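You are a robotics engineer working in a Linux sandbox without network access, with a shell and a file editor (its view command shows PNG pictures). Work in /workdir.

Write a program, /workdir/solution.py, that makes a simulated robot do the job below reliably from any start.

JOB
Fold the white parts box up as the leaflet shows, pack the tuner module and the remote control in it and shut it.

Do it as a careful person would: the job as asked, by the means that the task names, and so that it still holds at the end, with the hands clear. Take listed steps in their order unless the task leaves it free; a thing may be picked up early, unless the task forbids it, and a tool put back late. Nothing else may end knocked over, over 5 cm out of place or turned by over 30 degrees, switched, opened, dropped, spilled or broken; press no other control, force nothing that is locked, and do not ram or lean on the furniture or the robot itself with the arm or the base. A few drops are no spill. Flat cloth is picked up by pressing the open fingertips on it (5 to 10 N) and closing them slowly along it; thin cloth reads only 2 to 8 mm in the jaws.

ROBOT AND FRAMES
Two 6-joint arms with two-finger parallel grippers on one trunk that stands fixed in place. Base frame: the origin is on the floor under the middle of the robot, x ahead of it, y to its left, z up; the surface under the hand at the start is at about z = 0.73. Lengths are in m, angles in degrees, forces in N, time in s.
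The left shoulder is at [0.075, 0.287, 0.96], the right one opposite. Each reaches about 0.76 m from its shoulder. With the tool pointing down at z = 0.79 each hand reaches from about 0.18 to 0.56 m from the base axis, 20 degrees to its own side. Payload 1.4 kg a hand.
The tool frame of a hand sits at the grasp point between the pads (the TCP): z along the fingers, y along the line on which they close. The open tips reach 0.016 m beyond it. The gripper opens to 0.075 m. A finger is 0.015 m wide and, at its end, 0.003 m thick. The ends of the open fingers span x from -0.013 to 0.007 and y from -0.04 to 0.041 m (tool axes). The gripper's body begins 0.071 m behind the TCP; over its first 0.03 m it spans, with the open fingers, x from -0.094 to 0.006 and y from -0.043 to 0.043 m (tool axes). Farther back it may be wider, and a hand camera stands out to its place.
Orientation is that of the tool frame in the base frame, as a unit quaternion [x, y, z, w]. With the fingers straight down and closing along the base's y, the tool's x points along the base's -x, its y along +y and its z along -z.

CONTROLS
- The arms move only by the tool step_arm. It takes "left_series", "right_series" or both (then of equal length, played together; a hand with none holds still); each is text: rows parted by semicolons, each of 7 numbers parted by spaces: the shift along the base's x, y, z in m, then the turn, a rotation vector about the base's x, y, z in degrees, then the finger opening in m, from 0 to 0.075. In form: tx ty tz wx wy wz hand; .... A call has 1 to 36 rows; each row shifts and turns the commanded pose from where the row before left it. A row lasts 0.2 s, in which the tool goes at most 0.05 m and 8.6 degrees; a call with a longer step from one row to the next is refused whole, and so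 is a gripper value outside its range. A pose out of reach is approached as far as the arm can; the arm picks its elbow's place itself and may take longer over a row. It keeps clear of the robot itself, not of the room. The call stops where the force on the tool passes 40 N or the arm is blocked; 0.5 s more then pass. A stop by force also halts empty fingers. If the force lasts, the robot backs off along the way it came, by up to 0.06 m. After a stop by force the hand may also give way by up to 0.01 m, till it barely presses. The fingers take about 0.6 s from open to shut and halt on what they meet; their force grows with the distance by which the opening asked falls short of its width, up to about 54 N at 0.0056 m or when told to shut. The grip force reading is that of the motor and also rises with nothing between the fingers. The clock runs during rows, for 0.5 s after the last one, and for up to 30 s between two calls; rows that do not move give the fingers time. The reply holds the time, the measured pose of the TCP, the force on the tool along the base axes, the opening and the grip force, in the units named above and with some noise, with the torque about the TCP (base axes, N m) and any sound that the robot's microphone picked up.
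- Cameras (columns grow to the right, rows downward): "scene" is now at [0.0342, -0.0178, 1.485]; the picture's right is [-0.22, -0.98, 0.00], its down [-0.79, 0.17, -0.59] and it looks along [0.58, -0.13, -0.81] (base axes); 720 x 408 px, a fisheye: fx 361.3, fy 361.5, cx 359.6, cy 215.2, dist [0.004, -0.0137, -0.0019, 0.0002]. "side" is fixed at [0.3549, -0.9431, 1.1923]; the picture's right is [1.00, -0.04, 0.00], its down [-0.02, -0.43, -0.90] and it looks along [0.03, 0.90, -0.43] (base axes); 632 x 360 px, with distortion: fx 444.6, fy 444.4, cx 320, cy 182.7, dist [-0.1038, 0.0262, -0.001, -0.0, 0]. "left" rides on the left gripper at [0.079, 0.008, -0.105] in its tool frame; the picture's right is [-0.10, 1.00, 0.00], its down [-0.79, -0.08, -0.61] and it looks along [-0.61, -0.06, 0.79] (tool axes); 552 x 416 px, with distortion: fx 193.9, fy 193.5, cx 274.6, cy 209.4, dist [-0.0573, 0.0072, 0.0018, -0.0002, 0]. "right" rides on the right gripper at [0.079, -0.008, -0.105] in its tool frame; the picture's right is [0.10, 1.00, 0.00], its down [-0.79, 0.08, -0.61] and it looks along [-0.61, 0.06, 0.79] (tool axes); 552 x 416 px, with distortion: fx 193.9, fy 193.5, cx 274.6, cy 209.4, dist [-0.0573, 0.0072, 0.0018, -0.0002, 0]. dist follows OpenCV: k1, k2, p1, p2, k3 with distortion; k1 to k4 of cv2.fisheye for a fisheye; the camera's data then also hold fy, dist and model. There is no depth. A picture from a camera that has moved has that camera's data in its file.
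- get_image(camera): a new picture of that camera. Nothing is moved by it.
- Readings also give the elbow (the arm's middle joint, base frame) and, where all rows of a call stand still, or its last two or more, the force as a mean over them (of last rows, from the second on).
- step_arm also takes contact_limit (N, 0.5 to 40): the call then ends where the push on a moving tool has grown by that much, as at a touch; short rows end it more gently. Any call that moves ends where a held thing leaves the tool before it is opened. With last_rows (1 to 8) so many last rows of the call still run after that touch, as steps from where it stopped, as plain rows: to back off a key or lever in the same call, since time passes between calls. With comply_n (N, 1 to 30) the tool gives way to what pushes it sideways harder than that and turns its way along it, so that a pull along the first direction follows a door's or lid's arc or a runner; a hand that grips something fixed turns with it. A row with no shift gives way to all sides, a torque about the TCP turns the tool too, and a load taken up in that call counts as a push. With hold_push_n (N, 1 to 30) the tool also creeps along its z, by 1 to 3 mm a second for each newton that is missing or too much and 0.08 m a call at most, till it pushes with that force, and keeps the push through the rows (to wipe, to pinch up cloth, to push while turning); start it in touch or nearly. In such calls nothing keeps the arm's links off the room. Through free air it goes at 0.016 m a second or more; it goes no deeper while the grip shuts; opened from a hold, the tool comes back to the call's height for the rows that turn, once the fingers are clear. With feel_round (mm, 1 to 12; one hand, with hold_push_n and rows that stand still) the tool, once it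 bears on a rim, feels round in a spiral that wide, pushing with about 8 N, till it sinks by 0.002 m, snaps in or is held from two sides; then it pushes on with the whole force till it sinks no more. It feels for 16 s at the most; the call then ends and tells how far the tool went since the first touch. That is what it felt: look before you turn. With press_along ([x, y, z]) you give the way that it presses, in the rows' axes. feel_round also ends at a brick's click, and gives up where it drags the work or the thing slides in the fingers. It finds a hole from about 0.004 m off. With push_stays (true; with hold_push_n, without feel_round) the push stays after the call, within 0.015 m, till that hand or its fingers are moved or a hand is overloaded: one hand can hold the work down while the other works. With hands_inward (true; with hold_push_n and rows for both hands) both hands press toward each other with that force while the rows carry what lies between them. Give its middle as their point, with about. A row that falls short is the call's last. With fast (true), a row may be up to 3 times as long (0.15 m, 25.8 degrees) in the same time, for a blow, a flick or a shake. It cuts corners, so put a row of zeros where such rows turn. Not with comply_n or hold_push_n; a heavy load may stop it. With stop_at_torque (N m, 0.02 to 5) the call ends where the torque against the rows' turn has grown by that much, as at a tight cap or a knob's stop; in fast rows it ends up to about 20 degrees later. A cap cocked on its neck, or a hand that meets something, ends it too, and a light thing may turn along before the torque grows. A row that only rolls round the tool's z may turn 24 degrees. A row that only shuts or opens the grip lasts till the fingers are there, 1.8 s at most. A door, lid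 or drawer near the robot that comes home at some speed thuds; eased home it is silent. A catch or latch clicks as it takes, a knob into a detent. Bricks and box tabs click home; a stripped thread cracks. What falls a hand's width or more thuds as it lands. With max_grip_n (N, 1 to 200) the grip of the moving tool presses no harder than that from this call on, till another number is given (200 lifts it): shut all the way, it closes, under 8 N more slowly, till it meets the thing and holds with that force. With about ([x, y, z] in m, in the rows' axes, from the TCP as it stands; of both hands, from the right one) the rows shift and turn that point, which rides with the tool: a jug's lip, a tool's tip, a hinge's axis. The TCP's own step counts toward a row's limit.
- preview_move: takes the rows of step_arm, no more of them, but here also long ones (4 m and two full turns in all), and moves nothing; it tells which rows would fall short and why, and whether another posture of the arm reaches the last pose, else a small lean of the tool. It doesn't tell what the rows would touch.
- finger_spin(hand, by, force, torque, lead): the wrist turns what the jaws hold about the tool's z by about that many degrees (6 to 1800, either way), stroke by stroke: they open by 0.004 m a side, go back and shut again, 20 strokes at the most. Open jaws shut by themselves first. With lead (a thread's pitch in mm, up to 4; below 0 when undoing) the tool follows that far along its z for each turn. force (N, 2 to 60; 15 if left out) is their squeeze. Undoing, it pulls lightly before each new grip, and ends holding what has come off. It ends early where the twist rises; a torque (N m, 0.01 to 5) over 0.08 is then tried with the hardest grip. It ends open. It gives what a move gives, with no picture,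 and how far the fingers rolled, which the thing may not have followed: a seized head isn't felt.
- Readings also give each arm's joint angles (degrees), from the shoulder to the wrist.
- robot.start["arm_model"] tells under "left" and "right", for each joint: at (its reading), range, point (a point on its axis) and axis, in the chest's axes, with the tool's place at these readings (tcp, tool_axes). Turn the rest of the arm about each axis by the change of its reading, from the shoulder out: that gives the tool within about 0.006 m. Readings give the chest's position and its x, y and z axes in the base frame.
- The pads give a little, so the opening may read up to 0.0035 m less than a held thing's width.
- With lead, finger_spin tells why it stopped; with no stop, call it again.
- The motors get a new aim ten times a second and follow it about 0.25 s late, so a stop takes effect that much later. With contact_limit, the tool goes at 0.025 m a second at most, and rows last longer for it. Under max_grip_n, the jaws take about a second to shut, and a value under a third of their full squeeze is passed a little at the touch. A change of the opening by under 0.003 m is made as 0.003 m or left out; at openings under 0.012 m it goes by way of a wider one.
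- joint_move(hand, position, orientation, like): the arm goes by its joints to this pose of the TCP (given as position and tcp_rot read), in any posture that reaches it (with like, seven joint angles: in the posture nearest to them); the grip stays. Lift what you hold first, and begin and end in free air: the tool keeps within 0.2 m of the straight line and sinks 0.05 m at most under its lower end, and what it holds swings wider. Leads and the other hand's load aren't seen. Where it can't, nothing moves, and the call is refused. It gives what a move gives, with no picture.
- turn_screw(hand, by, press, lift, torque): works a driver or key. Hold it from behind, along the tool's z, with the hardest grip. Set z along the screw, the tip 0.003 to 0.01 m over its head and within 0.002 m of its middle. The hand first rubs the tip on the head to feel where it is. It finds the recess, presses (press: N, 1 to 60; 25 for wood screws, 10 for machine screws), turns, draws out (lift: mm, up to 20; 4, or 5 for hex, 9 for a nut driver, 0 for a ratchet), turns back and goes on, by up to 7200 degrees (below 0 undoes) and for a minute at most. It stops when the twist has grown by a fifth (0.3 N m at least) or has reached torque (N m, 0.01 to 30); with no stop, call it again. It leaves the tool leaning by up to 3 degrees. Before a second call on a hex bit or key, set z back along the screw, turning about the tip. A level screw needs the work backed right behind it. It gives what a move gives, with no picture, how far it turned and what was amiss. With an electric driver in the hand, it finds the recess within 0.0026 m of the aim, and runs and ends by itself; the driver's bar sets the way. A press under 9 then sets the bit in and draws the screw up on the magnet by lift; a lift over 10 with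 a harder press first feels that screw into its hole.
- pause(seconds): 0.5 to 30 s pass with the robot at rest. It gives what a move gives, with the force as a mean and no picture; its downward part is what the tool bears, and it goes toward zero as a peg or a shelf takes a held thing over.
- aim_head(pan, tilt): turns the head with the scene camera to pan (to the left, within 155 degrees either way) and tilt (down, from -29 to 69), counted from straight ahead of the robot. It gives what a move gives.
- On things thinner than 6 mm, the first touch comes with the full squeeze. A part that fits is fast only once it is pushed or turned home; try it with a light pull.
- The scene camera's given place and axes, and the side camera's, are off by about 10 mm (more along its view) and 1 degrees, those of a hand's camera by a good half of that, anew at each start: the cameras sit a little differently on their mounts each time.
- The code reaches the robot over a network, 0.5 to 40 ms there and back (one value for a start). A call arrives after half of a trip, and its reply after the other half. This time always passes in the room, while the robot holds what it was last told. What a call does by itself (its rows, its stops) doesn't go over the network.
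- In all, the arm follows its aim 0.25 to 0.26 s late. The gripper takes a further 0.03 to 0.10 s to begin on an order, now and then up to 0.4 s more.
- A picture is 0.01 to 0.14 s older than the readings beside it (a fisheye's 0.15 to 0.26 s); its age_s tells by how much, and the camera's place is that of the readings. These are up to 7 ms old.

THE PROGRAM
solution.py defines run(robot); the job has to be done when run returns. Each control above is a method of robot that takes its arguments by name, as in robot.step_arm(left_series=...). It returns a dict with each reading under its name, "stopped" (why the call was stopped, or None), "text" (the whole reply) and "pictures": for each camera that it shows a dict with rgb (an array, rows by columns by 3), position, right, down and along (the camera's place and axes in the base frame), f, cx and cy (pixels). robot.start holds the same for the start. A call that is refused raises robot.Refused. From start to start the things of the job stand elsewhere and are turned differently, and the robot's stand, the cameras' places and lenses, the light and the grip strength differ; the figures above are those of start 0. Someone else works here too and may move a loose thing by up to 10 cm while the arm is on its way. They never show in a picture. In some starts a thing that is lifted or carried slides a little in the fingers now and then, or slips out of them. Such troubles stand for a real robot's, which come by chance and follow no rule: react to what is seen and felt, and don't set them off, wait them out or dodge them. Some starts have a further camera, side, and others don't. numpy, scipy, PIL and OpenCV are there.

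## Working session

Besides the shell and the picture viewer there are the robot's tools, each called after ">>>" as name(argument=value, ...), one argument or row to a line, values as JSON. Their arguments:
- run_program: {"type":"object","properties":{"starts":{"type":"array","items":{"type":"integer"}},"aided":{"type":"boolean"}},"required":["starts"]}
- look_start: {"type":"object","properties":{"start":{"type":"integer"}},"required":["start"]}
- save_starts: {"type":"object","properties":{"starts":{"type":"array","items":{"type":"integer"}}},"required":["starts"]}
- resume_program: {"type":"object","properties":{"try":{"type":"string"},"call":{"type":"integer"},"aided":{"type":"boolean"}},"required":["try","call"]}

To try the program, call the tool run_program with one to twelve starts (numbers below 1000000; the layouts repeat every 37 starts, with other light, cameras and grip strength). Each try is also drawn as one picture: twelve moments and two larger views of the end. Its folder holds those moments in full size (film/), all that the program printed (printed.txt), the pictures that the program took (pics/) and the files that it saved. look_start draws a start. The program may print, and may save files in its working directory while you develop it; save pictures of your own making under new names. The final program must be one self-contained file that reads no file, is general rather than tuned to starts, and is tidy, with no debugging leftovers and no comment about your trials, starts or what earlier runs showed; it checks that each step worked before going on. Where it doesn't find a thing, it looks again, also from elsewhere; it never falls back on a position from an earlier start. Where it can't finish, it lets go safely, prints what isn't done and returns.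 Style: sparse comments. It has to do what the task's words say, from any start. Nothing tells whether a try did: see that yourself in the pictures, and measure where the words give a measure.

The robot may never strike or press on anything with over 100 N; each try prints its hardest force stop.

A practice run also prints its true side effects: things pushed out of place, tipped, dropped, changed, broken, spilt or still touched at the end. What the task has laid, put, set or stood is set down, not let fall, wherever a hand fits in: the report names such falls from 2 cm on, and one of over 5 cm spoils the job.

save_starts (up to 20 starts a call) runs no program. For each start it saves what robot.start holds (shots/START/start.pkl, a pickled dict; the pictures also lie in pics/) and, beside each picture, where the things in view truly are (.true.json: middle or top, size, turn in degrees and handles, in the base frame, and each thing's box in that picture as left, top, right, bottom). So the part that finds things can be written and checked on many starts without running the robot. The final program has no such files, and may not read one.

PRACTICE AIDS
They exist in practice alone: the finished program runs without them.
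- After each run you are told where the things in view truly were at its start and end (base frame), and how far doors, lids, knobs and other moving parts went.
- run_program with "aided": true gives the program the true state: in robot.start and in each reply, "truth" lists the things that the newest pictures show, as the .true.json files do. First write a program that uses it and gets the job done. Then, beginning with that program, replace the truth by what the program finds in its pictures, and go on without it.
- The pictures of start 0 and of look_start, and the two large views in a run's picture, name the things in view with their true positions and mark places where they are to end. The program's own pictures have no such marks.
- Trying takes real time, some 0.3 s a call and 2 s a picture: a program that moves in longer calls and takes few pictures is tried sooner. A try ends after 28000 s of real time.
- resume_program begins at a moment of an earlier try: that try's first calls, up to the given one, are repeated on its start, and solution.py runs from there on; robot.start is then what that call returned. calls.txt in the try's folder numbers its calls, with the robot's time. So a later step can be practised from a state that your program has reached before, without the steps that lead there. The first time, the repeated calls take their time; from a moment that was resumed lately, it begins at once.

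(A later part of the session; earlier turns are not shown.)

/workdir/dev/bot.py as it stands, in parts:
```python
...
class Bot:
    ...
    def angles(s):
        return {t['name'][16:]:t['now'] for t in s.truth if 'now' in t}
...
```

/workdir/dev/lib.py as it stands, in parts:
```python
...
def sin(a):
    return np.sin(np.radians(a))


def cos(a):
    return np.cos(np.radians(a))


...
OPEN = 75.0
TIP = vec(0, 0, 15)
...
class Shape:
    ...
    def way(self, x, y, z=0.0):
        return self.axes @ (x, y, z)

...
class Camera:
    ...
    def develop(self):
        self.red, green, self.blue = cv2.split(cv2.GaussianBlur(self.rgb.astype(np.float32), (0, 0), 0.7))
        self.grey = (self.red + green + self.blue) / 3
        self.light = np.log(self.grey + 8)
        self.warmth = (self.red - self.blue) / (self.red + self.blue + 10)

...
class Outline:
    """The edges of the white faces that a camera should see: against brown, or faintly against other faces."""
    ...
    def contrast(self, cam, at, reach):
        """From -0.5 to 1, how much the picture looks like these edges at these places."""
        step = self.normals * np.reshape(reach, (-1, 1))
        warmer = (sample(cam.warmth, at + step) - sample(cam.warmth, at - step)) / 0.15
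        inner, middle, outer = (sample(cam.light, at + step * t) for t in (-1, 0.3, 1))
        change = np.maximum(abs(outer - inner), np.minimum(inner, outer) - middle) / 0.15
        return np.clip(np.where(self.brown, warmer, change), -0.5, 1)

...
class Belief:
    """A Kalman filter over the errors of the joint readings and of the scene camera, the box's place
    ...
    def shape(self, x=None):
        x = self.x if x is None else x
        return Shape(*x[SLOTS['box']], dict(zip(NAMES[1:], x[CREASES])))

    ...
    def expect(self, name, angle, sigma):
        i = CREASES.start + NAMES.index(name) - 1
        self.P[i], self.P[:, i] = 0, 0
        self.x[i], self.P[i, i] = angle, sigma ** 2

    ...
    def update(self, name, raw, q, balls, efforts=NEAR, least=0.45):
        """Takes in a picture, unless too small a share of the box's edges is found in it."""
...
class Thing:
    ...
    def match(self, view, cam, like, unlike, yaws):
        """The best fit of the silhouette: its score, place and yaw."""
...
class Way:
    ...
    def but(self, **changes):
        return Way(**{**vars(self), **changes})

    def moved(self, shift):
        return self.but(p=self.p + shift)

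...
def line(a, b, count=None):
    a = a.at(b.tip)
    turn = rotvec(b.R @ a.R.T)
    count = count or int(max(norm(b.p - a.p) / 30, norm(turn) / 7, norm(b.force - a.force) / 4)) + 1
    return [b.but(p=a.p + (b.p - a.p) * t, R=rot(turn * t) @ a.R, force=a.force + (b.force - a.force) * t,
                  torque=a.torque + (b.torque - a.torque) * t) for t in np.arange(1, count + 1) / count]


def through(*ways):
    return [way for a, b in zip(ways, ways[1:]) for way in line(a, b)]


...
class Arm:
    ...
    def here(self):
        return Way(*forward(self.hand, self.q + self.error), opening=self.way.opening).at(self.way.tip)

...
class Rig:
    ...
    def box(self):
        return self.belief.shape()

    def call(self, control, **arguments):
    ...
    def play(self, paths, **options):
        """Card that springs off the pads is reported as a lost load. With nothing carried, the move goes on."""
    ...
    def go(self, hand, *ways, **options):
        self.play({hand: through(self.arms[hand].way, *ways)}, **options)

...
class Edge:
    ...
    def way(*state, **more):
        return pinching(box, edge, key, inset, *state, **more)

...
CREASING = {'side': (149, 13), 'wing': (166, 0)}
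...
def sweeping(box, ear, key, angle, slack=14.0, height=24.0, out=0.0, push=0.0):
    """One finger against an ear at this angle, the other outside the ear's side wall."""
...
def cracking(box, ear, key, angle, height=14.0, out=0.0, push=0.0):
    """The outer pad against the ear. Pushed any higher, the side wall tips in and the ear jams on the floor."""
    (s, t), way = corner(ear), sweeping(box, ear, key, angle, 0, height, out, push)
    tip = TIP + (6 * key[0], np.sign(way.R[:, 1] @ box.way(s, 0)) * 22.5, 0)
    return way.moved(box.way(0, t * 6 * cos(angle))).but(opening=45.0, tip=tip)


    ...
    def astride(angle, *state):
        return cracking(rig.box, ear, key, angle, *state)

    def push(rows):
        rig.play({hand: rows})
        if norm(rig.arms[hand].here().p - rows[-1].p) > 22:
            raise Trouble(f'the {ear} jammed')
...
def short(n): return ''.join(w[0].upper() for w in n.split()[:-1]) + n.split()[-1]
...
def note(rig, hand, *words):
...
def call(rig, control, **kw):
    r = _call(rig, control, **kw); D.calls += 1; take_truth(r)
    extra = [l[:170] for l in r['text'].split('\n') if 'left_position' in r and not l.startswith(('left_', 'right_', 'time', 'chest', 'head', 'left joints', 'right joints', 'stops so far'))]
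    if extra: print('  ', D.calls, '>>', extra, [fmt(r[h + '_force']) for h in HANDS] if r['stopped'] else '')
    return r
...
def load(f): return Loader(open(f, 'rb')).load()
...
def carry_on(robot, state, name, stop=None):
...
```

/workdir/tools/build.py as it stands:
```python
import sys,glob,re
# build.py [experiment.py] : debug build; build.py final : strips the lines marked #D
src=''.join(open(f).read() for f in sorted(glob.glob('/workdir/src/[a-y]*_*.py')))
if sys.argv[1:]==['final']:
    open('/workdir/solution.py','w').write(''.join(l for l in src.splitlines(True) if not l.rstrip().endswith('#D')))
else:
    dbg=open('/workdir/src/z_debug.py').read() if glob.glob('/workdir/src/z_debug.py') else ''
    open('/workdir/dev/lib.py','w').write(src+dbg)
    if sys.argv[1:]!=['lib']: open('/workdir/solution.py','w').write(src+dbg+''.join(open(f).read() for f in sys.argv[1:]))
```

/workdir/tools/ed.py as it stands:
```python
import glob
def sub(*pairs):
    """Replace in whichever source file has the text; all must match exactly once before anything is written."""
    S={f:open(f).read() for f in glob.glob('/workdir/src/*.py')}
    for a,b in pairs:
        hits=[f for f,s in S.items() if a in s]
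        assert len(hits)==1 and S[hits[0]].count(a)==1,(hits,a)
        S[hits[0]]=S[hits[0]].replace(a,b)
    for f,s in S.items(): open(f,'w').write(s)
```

```bash
cd /workdir; cat > /tmp/ev2.py <<'E'
import sys,re,glob,os
sys.path.insert(0,'/workdir/dev')
from lib import *
import lib
_scan=Belief.scan
def scan(self, cam, balls, x, loose):
    r=_scan(self,cam,balls,x,loose); x=x.copy()
    i=[i for i in loose if loose[i]==EAR][0]; A=np.arange(-90,130,2.5); S=[]
    for x[i] in A:
        edge = Outline(cam, self.shape(x), balls, self.table)
        S.append((edge.contrast(cam, edge.at, np.clip(1.6 / edge.pixel, 1.5, 3)) - 0.4) @ edge.weight)
    S=np.array(S); hi=A>70; lo=A<45
    global OUT; OUT='in %.0f: %.1f  out %.0f: %+.1f'%(A[hi][S[hi].argmax()],S[hi].max(),A[lo][S[lo].argmax()],S[lo].max()-S[hi].max())
    return r
Belief.scan=scan
for d in sorted(glob.glob('/workdir/runs/07[56]_start*')):
    run=d.split('/')[-1]; cur=None
    for l in open(d+'/log.txt'):
        m=re.match(r'(\d+) == fold in the (.*? ear) \((.*?)\)',l)
        if m: cur=m
        elif '==' in l: cur=None
        m=re.match(r'(\d+) up \| (\w)',l)
        if m and cur:
            hand={'l':'left','r':'right'}[m[2]]; f=d+'/p_%03d_%s.pkl'%(int(m[1])+2,hand)
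            if not os.path.exists(f): continue
            P=load(f); P['cam'].develop(); b=P['belief']; EAR=ear=cur[2]
            ok=b.update(hand,P['cam'],P['q'][hand],P['balls'],least=0.42)
            print(run[-3:],int(m[1])+2,short(ear),cur[3],'true %.0f'%P['angles'][ear],OUT,flush=True)
E
OMP_NUM_THREADS=1 python /tmp/ev2.py | awk '{print $NF, $0}' | sort -g -r | cut -d' ' -f2- | head -26
```

```text
130 152 RBear right, -1, 41, 3, 0 true -83 in 85: 40.8  out -82: +20.2
130 202 RBear right, -1, 30, 12, 0 true -84 in 88: 41.2  out -85: +19.1
130 186 RBear right, -1, 30, 12, 0 true -84 in 90: 41.9  out -82: +18.5
130 194 RBear right, -1, 30, 12, 0 true -84 in 88: 43.6  out -85: +17.9
130 210 RBear right, -1, 30, 12, 0 true -84 in 92: 43.9  out -85: +17.4
127 241 RBear right, -1, 41, 3, 0 true -27 in 72: 37.4  out -28: +7.6
131 162 RFear left, -1, 41, 3, 0 true -39 in 75: 36.4  out -40: +3.3
135 172 RFear left, 1, 30, 3, 0 true 87 in 85: 49.6  out -2: +2.8
130 160 RBear right, -1, 41, 3, 0 true -83 in 72: -17.0  out 5: +2.4
143 216 LFear left, 1, 30, 12, 0 true 88 in 85: 30.7  out 0: +0.7
131 198 RBear right, 1, 15, 3, 0 true 96 in 92: 43.1  out -90: +0.0
119 171 LBear right, 1, 15, 3, 0 true 97 in 102: 52.4  out -88: +0.0
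139 172 RBear left, 1, 15, 3, 0 true 97 in 100: 63.5  out -90: -0.1
133 171 LFear left, 1, 15, 3, 0 true 86 in 92: 55.5  out -90: -0.2
130 134 RFear left, 1, 15, 3, 0 true 86 in 85: 52.4  out -2: -1.1
128 181 LFear left, 1, 15, 3, 0 true 86 in 88: 49.5  out -2: -1.1
119 191 RFear left, -1, 30, 12, 0 true 88 in 102: 38.6  out -2: -1.1
127 249 RBear right, -1, 41, 3, 0 true 97 in 100: 42.7  out -2: -1.4
114 261 LFear left, 1, 30, 3, 0 true 87 in 85: 72.8  out -2: -1.6
141 141 RFear left, 1, 30, 3, 0 true 89 in 88: 60.1  out 0: -2.2
120 231 RFear left, 1, 15, 3, 0 true 86 in 85: 55.3  out -2: -2.3
141 159 RBear right, -1, 41, 3, 0 true 95 in 75: 47.0  out 0: -2.4
136 158 RFear right, 1, 15, 3, 0 true 85 in 88: 60.2  out -88: -3.1
127 269 LFear left, 1, 15, 3, 0 true 86 in 88: 47.0  out -88: -3.1
141 179 LFear left, 1, 15, 3, 0 true 86 in 85: 39.3  out -88: -3.2
136 196 LFear right, 1, 15, 3, 0 true 87 in 88: 49.8  out 0: -3.2
```

```bash
cd /workdir; cp -r src /tmp/src_077; PYTHONPATH=tools python - <<'E'
from ed import sub
sub(("""    rig.call('pause', seconds=7)
    note(rig, hand, 'pressed')  #D
""", """    # The crease goes soft under the load. Pressed too deep, a side wall bends its ears backward.
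    level, wait = arm.here().p[2], 7.0
    while weight and wait > 0.5 and arm.here().p[2] > level - 2.5:
        rig.call('pause', seconds=0.5)
        wait -= 0.5
    if weight:
        note(rig, hand, 'easing', wait)  #D
        rig.play({hand: [arm.here().but(force=arm.way.force * 0.6)]})
    rig.call('pause', seconds=wait)
    note(rig, hand, 'pressed')  #D
"""),
("""    hand, key, (top, weight) = worker.hand, worker.key, CREASING[name.split()[-1]]
""", """    hand, key, (top, weight) = worker.hand, worker.key, CREASING[name.split()[-1]]
    arm = rig.arms[hand]
"""),
("rows = through(rig.arms[hand].way, way(angle, 14).moved(Z * 12)", "rows = through(arm.way, way(angle, 14).moved(Z * 12)"),
("rows = line(rig.arms[hand].way, way(top - 12, 0, 0.8), 5)", "rows = line(arm.way, way(top - 12, 0, 0.8), 5)"),
("rig.belief.expect(child, -7, 10)", "rig.belief.expect(child, -12, 14)"),
("""    tip = TIP + (6 * key[0], np.sign(way.R[:, 1] @ box.way(s, 0)) * 22.5, 0)
    return way.moved(box.way(0, t * 6 * cos(angle))).but(opening=45.0, tip=tip)
""", """    opening = np.interp(angle, (-50, 0), (OPEN, 45))
    tip = TIP + (6 * key[0], np.sign(way.R[:, 1] @ box.way(s, 0)) * opening / 2, 0)
    return way.moved(box.way(0, t * 6 * cos(angle))).but(opening=opening, tip=tip)
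"""),
("""        ways = [cracking(box, ear, key, min(box.angles[ear], 0), out=20), cracking(box, ear, key, 60),
                sweeping(box, ear, key, 90, push=2), sweeping(box, ear, key, 160, 0)]
""", """        ways = [cracking(box, ear, key, -55, out=12), sweeping(box, ear, key, 0, 0, 80, 10), cracking(box, ear, key, 60),
                sweeping(box, ear, key, 90, push=2), sweeping(box, ear, key, 160, 0)]
"""),
("""            above = astride(angle, 85, 20)
            rows = line(rig.arms[hand].way, above) + line(above, astride(angle, 8, 20), 5) + [astride(angle, 7, 10)]
            push(rows + [astride(a, 7 + max(a, 0) / 5, 0, 2) for a in np.linspace(angle, 70, 9)])
            note(rig, hand, 'cracked')  #D
            rig.go(hand, astride(45, 20), astride(35, 24, 8), astride(35, 85, 8))
        out, start = 24 * np.tan(np.radians(key[2])), np.clip(angle - 35, 0, 45)
        rows = line(rig.arms[hand].way, way(start, 0, 85, 10)) + line(way(start, 0, 85, 10), way(start, 0, 14, 10), 5)
        push(rows + [way(a, min(a / 6, 8), 12 + a / 10, push=2) for a in np.linspace(start, 110, 9)])
""", """            start, low = np.clip(angle - 25, -110, -55), 7 + 7 * sin(max(key[1], 0))
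            rows = through(rig.arms[hand].way, astride(start, 85, 12))
            rows += line(rows[-1], astride(start, low + 1, 12), 5)
            push(rows + [astride(a, low + max(a, 0) / 5, 12 * min(a, 0) / start, 2) for a in np.linspace(start, 70, 14)])
            note(rig, hand, 'cracked')  #D
            rig.belief.expect(ear, 35, 12)
            rig.go(hand, astride(45, 20), astride(35, 24, 8), astride(35, 80, 8))
        out, start = 24 * np.tan(np.radians(key[2])), np.clip(angle - 35, 0, 45)
        rows = through(rig.arms[hand].way, way(start, 0, 80, 10))
        rows += line(rows[-1], way(start, 0, 22, 10), 4)
        push(rows + [way(a, min(a / 6, 8), max(21 - a / 5, 12 + a / 10), push=2) for a in np.linspace(start, 110, 9)])
"""),
("rating = scores - np.minimum(0.5 * ((angles - mean) / sigma) ** 2, 4)", "rating = scores - np.minimum(0.5 * ((angles - mean) / sigma) ** 2, 2.5 if 'ear' in loose[i] else 4)"),
)
E
cat > exp/e.py <<'E'
def run(robot):
    carry_on(robot, ('076_start130', 45), 'crease the right side', 'left back ear')
E
python tools/build.py exp/e.py; ls runs/076_start130/st | sort -n | sed -n 25,40p | tr '\n' ' '; sed -n 43,48p runs/076_start130/calls.txt
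```

```text
36.pkl 38.pkl 39.pkl 41.pkl 42.pkl 43.pkl 44.pkl 45.pkl 47.pkl 48.pkl 50.pkl 51.pkl 52.pkl 54.pkl 56.pkl 57.pkl 43 68.2 s step_arm
44 69.9 s step_arm
45 70.6 s joint_move
46 70.6 s get_image
47 75.5 s step_arm
48 76.3 s joint_move
```

>>> resume_program(
  try="076_start130",
  call=45,
  aided=true,
)

```text
start 130: the program ran to its end; ended at 456 s after 185 calls; force stops 0; side effects: none; picture: runs/078_start130/film.png
truly, at the start (base frame, m): white parts box middle [0.483, 0.033, 0.731], turned 141.0 degrees; tuner module middle [0.369, 0.255, 0.738], turned -8.0 degrees; white parts box inside top [0.482, 0.032, 0.733], turned 141.0 degrees; remote control middle [0.47, -0.301, 0.738], turned -79.0 degrees; white parts box right side middle [0.385, 0.112, 0.731], turned to -0.0 degrees (shut 90.0, open 0.0); white parts box right front ear middle [0.447, 0.188, 0.731], turned to -0.0 degrees (shut 90.0, open 0.0); white parts box right back ear middle [0.324, 0.036, 0.731], turned to 0.0 degrees (shut 90.0, open 0.0); white parts box right lid wing middle [0.269, -0.05, 0.731], turned to 0.0 degrees (shut 90.0, open 0.0); white parts box front wall middle [0.546, 0.112, 0.731], turned to -0.0 degrees (shut 90.0, open 0.0); white parts box wall top middle [0.566, 0.137, 0.731], turned to -0.0 degrees (shut 90.0, open 0.0); white parts box lid middle [0.359, -0.119, 0.731], turned to 0.0 degrees (shut 90.0, open 0.0); white parts box lid flap middle [0.302, -0.19, 0.731], turned to -0.0 degrees (shut 90.0, open 0.0); white parts box inner wall middle [0.587, 0.162, 0.731], turned to -0.0 degrees (shut 90.0, open 0.0); white parts box back wall middle [0.419, -0.045, 0.731], turned to -0.0 degrees (shut 90.0, open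 0.0); white parts box left lid wing middle [0.446, -0.193, 0.731], turned to 0.0 degrees (shut 90.0, open 0.0); white parts box left side middle [0.58, -0.046, 0.731], turned to 0.0 degrees (shut 90.0, open 0.0)
truly, at the end (base frame, m): white parts box middle [0.402, 0.072, 0.732], turned 177.0 degrees; tuner module middle [0.37, 0.351, 0.738], turned 17.0 degrees; white parts box inside top [0.402, 0.07, 0.733], turned 177.0 degrees; remote control middle [0.47, -0.301, 0.738], turned -79.0 degrees; white parts box front wall middle [0.406, 0.173, 0.732], turned to 0.2 degrees (shut 90.0, open 0.0); white parts box wall top middle [0.408, 0.205, 0.732], turned to 0.3 degrees (shut 90.0, open 0.0); white parts box left front ear middle [0.473, 0.139, 0.761], turned to 86.3 degrees (shut 90.0, open 0.0); white parts box right front ear middle [0.338, 0.145, 0.761], turned to 85.6 degrees (shut 90.0, open 0.0); white parts box inner wall middle [0.409, 0.237, 0.732], turned to -0.0 degrees (shut 90.0, open 0.0); white parts box left side middle [0.499, 0.067, 0.761], turned to 88.7 degrees (shut 90.0, open 0.0); white parts box right side middle [0.305, 0.076, 0.761], turned to 89.7 degrees (shut 90.0, open 0.0); white parts box left back ear middle [0.467, 0.006, 0.761], turned to 100.2 degrees (shut 90.0, open 0.0); white parts box right back ear middle [0.331, 0.011, 0.761], turned to 98.8 degrees (shut 90.0, open 0.0); white parts box back wall middle [0.397, -0.029, 0.732], turned to -0.2 degrees (shut 90.0, open 0.0); green magnet ring middle [0.338, -0.486, 0.745], turned -78.0 degrees; white parts box lid flap middle [0.388, -0.215, 0.732], turned to 0.1 degrees (shut 90.0, open 0.0)
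truly, parts that move: white parts box right side turns from 90 (shut) to 0 (open) degrees: -0 at the start, -0 to 153.2 on the way, 89.7 at the end; white parts box right front ear turns from 90 (shut) to 0 (open) degrees: -0 at the start, -52.5 to 144.9 on the way, 85.6 at the end; white parts box right back ear turns from 90 (shut) to 0 (open) degrees: 0 at the start, -52.5 to 166.2 on the way, 98.8 at the end; white parts box right lid wing turns from 90 (shut) to 0 (open) degrees: 0 at the start, 0 to 0.1 on the way, 0.1 at the end; white parts box front wall turns from 90 (shut) to 0 (open) degrees: -0 at the start, -0.1 to 1.2 on the way, 0.2 at the end; white parts box wall top turns from 90 (shut) to 0 (open) degrees: -0 at the start, -0 to 0.3 on the way, 0.3 at the end; white parts box lid turns from 90 (shut) to 0 (open) degrees: 0 at the start, -0.3 to 0.2 on the way, -0 at the end; white parts box lid flap turns from 90 (shut) to 0 (open) degrees: -0 at the start, -0 to 0.1 on the way, 0.1 at the end
```

```bash
cd /workdir; cut -c1-200 runs/078_start130/log.txt
```

```text
45 == crease the right side (left, 0, -90, 5, 0) (right, -55 50 3, -130, 10, -45) 1.00 at 477 37 141 |
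56 easing 5.5 | l tip 57 0 24 err 0 0 -4 F -4 0 -16 g 0.0 | Rside 151 RFear -44 RBear -44
58 pressed | l tip 56 0 23 err -1 0 -1 F -2 0 -12 g 0.0 | Rside 153 RFear -52 RBear -52
59 up | l tip 117 0 89 err 0 0 -1 F 0 -1 4 g 0.0 | Rside 91 RFear -28 RBear -28
   61 VISION left True 0.73 -3.8 3.2 0.8 {'Rside': '82/91', 'RFear': '-12/-28', 'RBear': '-18/-28'}
   65 VISION right True 0.83 -3.6 3.2 0.9 {'RBear': '-21/-28'}
65 == bend up the left side (right, -45, -1, 25) 0.26 at 476 38 142 |
75 pinch from -0 inset 11 top 52 end 63 wait 0.0 | r tip -87 47 70 err -2 2 -5 F 0 1 3 g 74.8 | Lside 19
84 pinch from 20 inset 13 top 75 end 57 wait 0.0 | r tip -84 45 71 err -0 0 -4 F -0 1 4 g 74.8 | Lside 30
93 pinch from 30 inset 17 top 89 end 51 wait 0.0 | r tip -81 46 73 err -2 1 -2 F 0 0 2 g 74.6 | Lside 39
102 pinch from 39 inset 22 top 150 end 14 wait 0.0 | r tip -34 46 74 err 0 1 -1 F 0 -0 -0 g 75.0 | Lside 64
104 == crease the left side (right, -45, 90, 5, 25) (left, 55 -50 3, 50, 10, 90) 1.00 at 477 36 142 |
120 easing 3.5 | r tip -58 53 19 err -2 8 -8 F 4 -1 -17 g 0.0 | Lside 148 LBear -31 LFear -31
122 pressed | r tip -60 52 21 err -1 -1 1 F 3 -0 -12 g 0.0 |
123 up | r tip -116 48 84 err 1 3 -6 F 0 1 5 g 0.0 | Lside 88 LBear -16 LFear -16
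   129 VISION left True 0.74 -6.2 4.0 0.8 {'LBear': '1/-16'}
129 == fold in the right front ear (left, 1, 15, 3, 0) (right, 0 50 3, -90, 10, -45) 1.00 at 475 39 142 |
   133 VISION right True 0.76 -6.1 4.7 0.7 {'LBear': '-1/-16'}
   137 VISION left True 0.74 -6.1 4.8 0.7 {'LBear': '-1/-16'}
138 cracked | l tip 55 -82 24 err -4 4 1 F -1 2 -0 g 44.7 | Rside 84 RFear 73
140 swept | l tip 64 -46 20 err 6 9 -3 F 0 1 0 g 52.8 | RFear 124
141 top | l tip 75 -37 22 err -2 -4 -2 F -0 1 -1 g 27.1 | Rside 81 RFear 144
143 up | l tip 30 -93 85 err -0 0 0 F -0 1 -1 g 57.4 | RFear 86
   145 VISION left True 0.78 -6.0 4.9 0.6 {'LBear': '-1/-16'}
147 == fold in the right back ear (right, -1, 41, 3, 0) (left, 0 -100 3, 130, 10, 0) 0.59 at 475 40 142 |
   151 VISION left True 0.76 -6.3 5.3 0.6 {'LBear': '-1/-16'}
   155 VISION right True 0.72 -5.0 5.4 0.8 {'LBear': '-1/-16'}
156 cracked | r tip 59 83 27 err 0 -3 1 F -1 -1 -0 g 44.7 | Rside 87 RBear 67 | box moved 5 -1 2 tilt 1
158 swept | r tip 61 49 28 err 3 -6 5 F 0 -2 -2 g 53.2 | Rside 85 RBear 122
159 top | r tip 85 29 22 err -4 2 -2 F 1 -0 -0 g 15.6 | Rside 83 RBear 166
161 up | r tip 29 93 85 err -1 -1 -0 F -0 -2 -2 g 57.2 | RBear 99
   163 VISION right True 0.59 -7.0 1.3 -0.3 {'LBear': '-1/-16'}
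164 nudged | r tip 96 21 42 err -1 2 -0 F -3 -1 -1 g 40.5 | Rside 92
165 left | r tip 113 18 86 err 1 -1 1 F -0 1 2 g 40.0 |
167 FETCH left (0, 20, 0, 0, 0) (90, 100, 25) 0.4 |
   171 SEEN tuner  left True 0.87 at 360 260 err 4 10 0 z 0 tilt 0
   174 SEEN tuner  left True 0.85 at 360 258 err 2 9 0 z 0 tilt 0
175 touched | l tip 233 -104 -1 err 5 2 -4 F -0 0 -8 g 74.8 |
   178 SEEN tuner  left True 0.79 at 362 257 err 1 7 0 z 0 tilt 0
180 grasped | l tip 227 -105 2 err 0 1 -0 F -0 0 -1 g 41.6 |
182 put | l tip 288 -186 1 err 1 -0 -1 F -0 0 -6 g 41.6 |
   184 SEEN tuner  left True 0.87 at 362 358 err 10 5 -0 z 0 tilt 0
184 SHIFT 478 35 143 -> 398 70 179 left (right side, 0, -1, 0, 1) 0.6 |
   187 VISION left True 0.70 -8.2 2.9 -0.0 {'LBear': '-1/-16'}
189 shifted | l tip 95 -0 35 err -1 -0 -0 F 1 1 0 g 2.4 | Rside 90 | box moved -78 37 36 tilt 0
   192 VISION left True 0.71 -9.0 0.2 -0.2 {'LBear': '-1/-16'}
192 == fold in the left front ear (left, 1, 15, 3, 0) (right, 0 100 3, -90, 10, 45) 1.00 at 398 71 179 |
   196 VISION right True 0.76 -8.2 3.8 0.8 {'LBear': '-1/-16'}
   200 VISION left True 0.76 -9.2 5.2 0.8 {'LBear': '-1/-16'}
201 cracked | l tip -54 -83 20 err 5 3 -2 F -0 2 -1 g 45.5 | back 2 Lside 80 LFear 72 | box moved -1 0 0 tilt 2
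203 swept | l tip -58 -51 22 err 0 4 -1 F -0 2 -0 g 52.8 | back 0 Lside 78 LFear 114
204 top | l tip -75 -37 23 err 2 -4 -1 F 0 1 -2 g 27.1 | Lside 82 LFear 145
206 up | l tip -29 -93 85 err 1 0 -0 F -0 1 -1 g 57.4 | LFear 86
   208 VISION left True 0.77 -8.5 5.8 0.8 {'LBear': '-1/-16'}
210 == fold in the left back ear (right, -1, 41, 3, 0) (left, 0 -100 3, 90, 10, 90) 1.00 at 398 77 180 |
   214 VISION left True 0.78 -7.8 6.0 0.6 {'LBear': '-1/-16'}
   218 VISION right True 0.62 -7.7 6.2 0.7 {'LBear': '-1/-16'}
219 cracked | r tip -53 84 21 err 6 -2 -5 F 0 -1 1 g 45.3 | Lside 86 LBear 66 | box moved -5 1 -2 tilt 0
221 swept | r tip -58 52 26 err -0 -4 3 F -0 -1 -1 g 53.5 | Lside 83 LBear 116
222 top | r tip -85 30 22 err 3 2 -2 F -0 -1 -1 g 15.2 | Lside 78 LBear 169
224 up | r tip -29 94 82 err 2 0 -3 F 0 0 0 g 57.2 | LBear 100
227 nudged | r tip -95 19 35 err 2 -1 -7 F 3 0 -0 g 40.5 | Lside 92
228 left | r tip -111 19 80 err 1 -0 -5 F 1 2 3 g 40.0 | Lside 89
```

```bash
cd /workdir; PYTHONPATH=tools python - <<'E'
from ed import sub
sub(("arm.here().p[2] > level - 2.5:", "arm.here().p[2] > level - 2.1:"),
("force=arm.way.force * 0.6", "force=arm.way.force / 2"),
("sweeping(box, ear, key, 0, 0, 80, 10), cracking", "sweeping(box, ear, key, 0, 0, 55), cracking"))
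E
cat src/a_arm.py | sed -n 1,96p; sed -n 125,160p src/a_arm.py; cat src/cb_table.py; sed -n 66,84p src/e_plan.py
```

```text
"""Folds the parts box, packs the tuner module and the remote control in it and shuts it.

Lengths are in mm, angles in degrees, forces in N. The box frame has its origin under the middle
of the base, X toward the right side, Y toward the lid and Z up.
"""
import contextlib
import copy
import functools
import itertools
import re

import cv2
import numpy as np
from numpy.linalg import norm
from scipy.ndimage import map_coordinates
from scipy.optimize import least_squares
from scipy.spatial.distance import cdist
from scipy.spatial.transform import Rotation

HANDS = ('left', 'right')
TABLE = 730.0
X, Y, Z = np.eye(3)
ZERO = np.zeros(3)


class Trouble(Exception):
    pass


def vec(*v):
    return np.array(v, float)


def sin(a):
    return np.sin(np.radians(a))


def cos(a):
    return np.cos(np.radians(a))


def rot(v):
    return cv2.Rodrigues(np.radians(v))[0]


def rotvec(R):
    return Rotation.from_matrix(R).as_rotvec(degrees=True)


def azimuth(v):
    return np.degrees(np.arctan2(v[1], v[0]))


def wrap(a):
    return (a + 180) % 360 - 180


def dot(a, b):
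    return (a * b).sum(-1)


def other(hand):
    return HANDS[hand == 'left']


# ---------------------------------------------------------------- arms

LOW = vec(-148, -88, 2, -88, 2, -118)
HIGH = vec(173, 118, 175, 88, 178, 118)
STIFFNESS = np.radians(vec(80, 80, 80, 10, 10, 10)) * 1000
FRICTION = vec(0.27, 0.78, 0.5, 0.33, 0.43, 0.42)
DOWN = np.diag([-1.0, 1, -1])
OPEN = 75.0
TIP = vec(0, 0, 15)


def chain(hand, q):
    """Points on the six joint axes, the axes, and the pose of the tool."""
    s = 1 if hand == 'right' else -1
    root = vec(60, -s * 300, 960)
    R = rot(Z * s * q[0])
    pitch = R[:, 1]
    points = [root, root + R @ (20, 0, 0)]
    for turn, link in zip(q[1:4], ((0, 0, 264), (-60, 0, 245), (0, 0, 74))):
        R = R @ rot(Y * turn)
        points.append(points[-1] + R @ link)
    sway = R[:, 0] * s
    R = R @ rot(X * s * (q[4] - 90)) @ rot(Z * s * q[5])
    axes = [Z * s, pitch, pitch, pitch, sway, R[:, 2] * s]
    return np.array(points + points[-1:]), np.array(axes), points[-1] + R @ (44, 0, 166), R


def forward(hand, q):
    return chain(hand, q)[2:]


    balls += [(x, y, -76, 14, 0) for x in (-8, -44, -80) for y in (-32, 0, 32)]
    balls += [(-44, 0, z, 35, 0) for z in (-105, -135, -165)] + [(-86, 0, -98, 17, 0)]
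    balls += [(x, 0, -122, 10, 0) for x in (5, 25, 45, 65)] + [(88, 0, -119, 24, 0)]
    return np.array(balls, float)


HAND = hand_shape()
BARE = len(HAND) - 5


def hand_balls(p, R, opening):
    return np.c_[p + (HAND[:, :3] + np.outer(HAND[:, 4], Y * opening / 2)) @ R.T, HAND[:, 3]]


def arm_balls(hand, q, opening):
    """The hand, then five balls on the upper arm, then the forearm and the wrist."""
    (_, shoulder, elbow, wrist, cross, _), axes, p, R = chain(hand, q)
    u = np.linspace(0, 1, 7)[:, None]
    root = elbow + rot(axes[1] * (q[1] + q[2])) @ (np.cross(axes[1], Z) * -60 + Z * 30)
    motor = cross - np.outer((40, 68), axes[4] * axes[0][2])
    links = np.r_[shoulder + (elbow - shoulder) * u[2:], root + (wrist - root) * u, motor]
    return np.r_[hand_balls(p, R, opening), np.c_[links, [42] * 5 + [52, 54, 54, 48, 40, 38, 48, 35, 40]]]


def gap(a, b):
    return (cdist(a[:, :3], b[:, :3]) - a[:, 3:] - b[:, 3]).min()


def chest_gap(balls):
    ahead, off = balls[:, 0] - 180, np.maximum(820 - balls[:, 2], balls[:, 2] - 890)
    return (np.hypot(np.maximum(ahead, 0), np.maximum(off, 0)) - balls[:, 3]).min()


def attitude(camera, toward=0, tilt=0):
    """Fingers down, the camera's side toward one azimuth and the hand's top tilted toward another."""
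    return rot(rot(Z * toward) @ Y * tilt) @ rot(Z * (camera + 180)) @ DOWN


class TopView:
    """A picture laid out on a level square: how grey and how light each place is, beside the wood."""

    def __init__(self, cam, shape, balls, centre, span, step):
        line = np.arange(-span, span + 1, step)
        self.step, self.points = step, centre + np.stack(np.meshgrid(line, line, [0], indexing='ij'), -1)[:, :, 0]
        points, size = self.points.reshape(-1, 3), (len(line), len(line))
        far = norm(points - cam.p, axis=1)
        rays, at = (points - cam.p) / far[:, None], cam.project(self.points)
        self.seen = (cam.sees(points) & ~hidden(cam.p, rays, far, balls)).reshape(size)
        hits = shape.hits(cam.p, rays)
        self.floor = self.seen & (np.isfinite(hits[0]) & (hits.argmin(0) == 0)).reshape(size)
        self.bare = self.seen & (self.distances(np.isfinite(hits.min(0)).reshape(size)) > 5)
        warmth, light = sample(cam.warmth, at), sample(cam.light, at)
        wood = self.bare & (warmth > np.percentile(warmth[self.seen], 80) - 0.08) if self.seen.any() else self.seen
        wood = wood if wood.any() else np.ones(size, bool)
        self.grey = np.clip((np.median(warmth[wood]) - warmth - 0.04) / 0.12, 0, 1)
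        self.light = light - np.median(light[wood])

    def distances(self, mask):
        return cv2.distanceTransform(np.uint8(~mask), cv2.DIST_L2, 5).clip(0, 1000) * self.step

    def mean_light(self, weight, radius):
        light, weight = (cv2.GaussianBlur(np.float32(image), (0, 0), radius / self.step) for image in (self.light * weight, weight))
        return light / (weight + 1e-3)

    def lookup(self, image, points):
        return sample(image, ((points - self.points[0, 0]) / self.step)[..., 1::-1])


class Thing:
    """Something to pack, and the Y of its place in the box. Its yaw is that of its long axis."""
    width = 42.0

    def __init__(self, name, length, dark, place):
        self.name, self.length, self.dark, self.place = name, length, dark, place
        self.p, self.yaw, self.lifted, self.packed = None, 0.0, False, False

    def corners(self, yaw):
        return np.array(list(itertools.product((-self.length / 2, self.length / 2), (-21, 21), [0]))) @ rot(Z * yaw).T

    def distance(self, points):
        local = abs((points - self.p - Z * 8) @ rot(Z * self.yaw)) - (self.length / 2 + 6, 21, 9)
        return norm(np.maximum(local, 0), axis=-1)

    def match(self, view, cam, like, unlike, yaws):
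        """The best fit of the silhouette: its score, place and yaw."""
        look, half, found = view.points.mean((0, 1)) - cam.p, int(119 / view.step), []
        for yaw in yaws:
            rays = look + np.r_[self.corners(yaw) + Z * 8, self.corners(yaw) - Z * 8]
            corners = ((rays * look[2] / rays[:, 2:] - look)[:, 1::-1] / view.step + half) * 16
            inside = np.zeros((2 * half + 1,) * 2, np.uint8)
            cv2.fillConvexPoly(inside, cv2.convexHull(np.int32(corners.round())), 1, cv2.LINE_8, 4)
            ring = (view.distances(inside > 0) <= 14) & (inside == 0)
            good, bad = (cv2.filter2D(np.float32(image), -1, np.float32(mask / mask.sum()))[half:-half, half:-half]
                         for image, mask in ((like, inside), (unlike, ring)))
            i, j = np.unravel_index((good - bad).argmax(), good.shape)
            found.append((good[i, j] - bad[i, j], view.points[i + half, j + half] * (1, 1, 0) + Z * TABLE, yaw))
        return max(found, key=lambda f: f[0])

    def seek(self, cam, shape, balls, edge, centre, span):
        """Looks for the thing on the table about this place, and keeps what it finds."""
        yaws = np.arange(0, 180, 7.5)
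        for span, step in ((span, 4), (24, 1.5)):
            view = TopView(cam, shape, balls, centre + Z * 8, span + 120, step)
            plain = view.bare & (view.points[..., 0] > edge - 10)
            dark = np.clip((view.mean_light(plain * (1 - view.grey), 35) - view.mean_light(plain * view.grey, 14)) / 0.3, 0, 1)
            like = plain * view.grey * (1 - 0.35 * abs(dark - self.dark))
            self.score, centre, yaw = self.match(view, cam, like, np.where(plain, view.grey, 0.4), yaws)
            yaws = yaw + np.arange(-12, 12.1, 1.5)
        if self.score > 0.5:
            self.p, self.yaw = centre, self.yaw + wrap(2 * (yaw - self.yaw)) / 2
        return self.score > 0.5

    def lies_in(self, cam, shape, balls):
        """Whether it shows on the box's floor: as a dark patch, or as marks on the plain card."""
        view = TopView(cam, shape, balls, shape.point(0, 0, CARD), 100, 2)
        floor = view.distances(~view.floor) > 8
        marks = abs(view.light - view.mean_light(floor, 60 if self.dark else 8)) > (0.5 if self.dark else 0.07)
        return (floor & marks).sum() * view.step ** 2 > 900


class Table:
    """Its front edge, how far each place is from tall things and from any clutter, and the things lying on it."""

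    def __init__(self, cam, shape, balls):
        view = self.view = TopView(cam, shape, balls, vec(450, 0, TABLE), 750, 5)
        xs, ys = view.points[:, 0, 0], view.points[0, :, 1]
        strip = abs(ys) < 380
        light = np.array([np.median(row[bare]) if bare.sum() > 20 else 0 for row, bare in zip(view.light[:, strip], view.bare[:, strip])])
        drops = (light[:-3] < light[3:] - 0.2) & (light[:-3] < -0.25) & (xs[3:] < shape.origin[0] - 40)
        self.edge = max(xs[:-3][drops], default=180) + 5
        strange = view.bare & (view.grey > 0.5) & (view.points[..., 0] > self.edge + 15)
        strange = np.uint8(strange & (view.distances(view.seen & ~view.bare) > 10))
        tall = cv2.morphologyEx(strange, cv2.MORPH_OPEN, np.ones((11, 11))) > 0
        self.tall, self.small = view.distances(tall), cv2.morphologyEx(strange, cv2.MORPH_OPEN, np.ones((2, 2))) > 0
        self.clutter, self.things = view.distances(self.small), []
        self.foot = min(view.points[tall & (abs(ys) < 250) & (xs > shape.origin[0])[:, None], 0], default=800)

    def single_out(self, thing):
        self.small &= norm(self.view.points - thing.p, axis=-1) > thing.length / 2 + 25
        self.clutter = self.view.distances(self.small)
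        self.things.append(thing)

    @contextlib.contextmanager
    def without(self, *some):
        things, self.things = self.things, [thing for thing in self.things if thing not in some]
        try:
            yield
        finally:
            self.things = things

    def room(self, points):
        """How far points are from all that stands or lies here. The tall things lean back."""
        height = points[:, 2] - TABLE
        return np.min([self.view.lookup(self.tall, points - np.outer(height, X * 0.35)),
                       np.maximum(self.view.lookup(self.clutter, points), height - 45),
                       *(thing.distance(points) for thing in self.things)], 0)


def holding(box, key, push=0.0):
    """Shut fingers that press on a spot of the box."""
    spot, toward, tilt, camera = key
    return Way(box.point(*spot), attitude(toward + camera, toward, tilt), TIP, 0.0, -Z * push)


def holders(rig, box, hand, spots, card, push=18):
    side = 1 if hand == 'left' else -1
    keys = itertools.product(spots, side * vec(50, 90, 130), (10, 25, 40), (0, -45, 45, -90, 90))
    return [Option(rig, hand, key, [holding(box, key, push)], card, key[2] / 100 + spots.index(key[0]) * 0.03) for key in keys]


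def with_holder(rig, box, workers, spots, card):
    """The best of these options together with a hold by the other hand."""
    found = [(-np.inf, -9, None, None)]
    for hand in HANDS:
        own = [option for option in workers if option.hand == hand and option.margin > 0]
```

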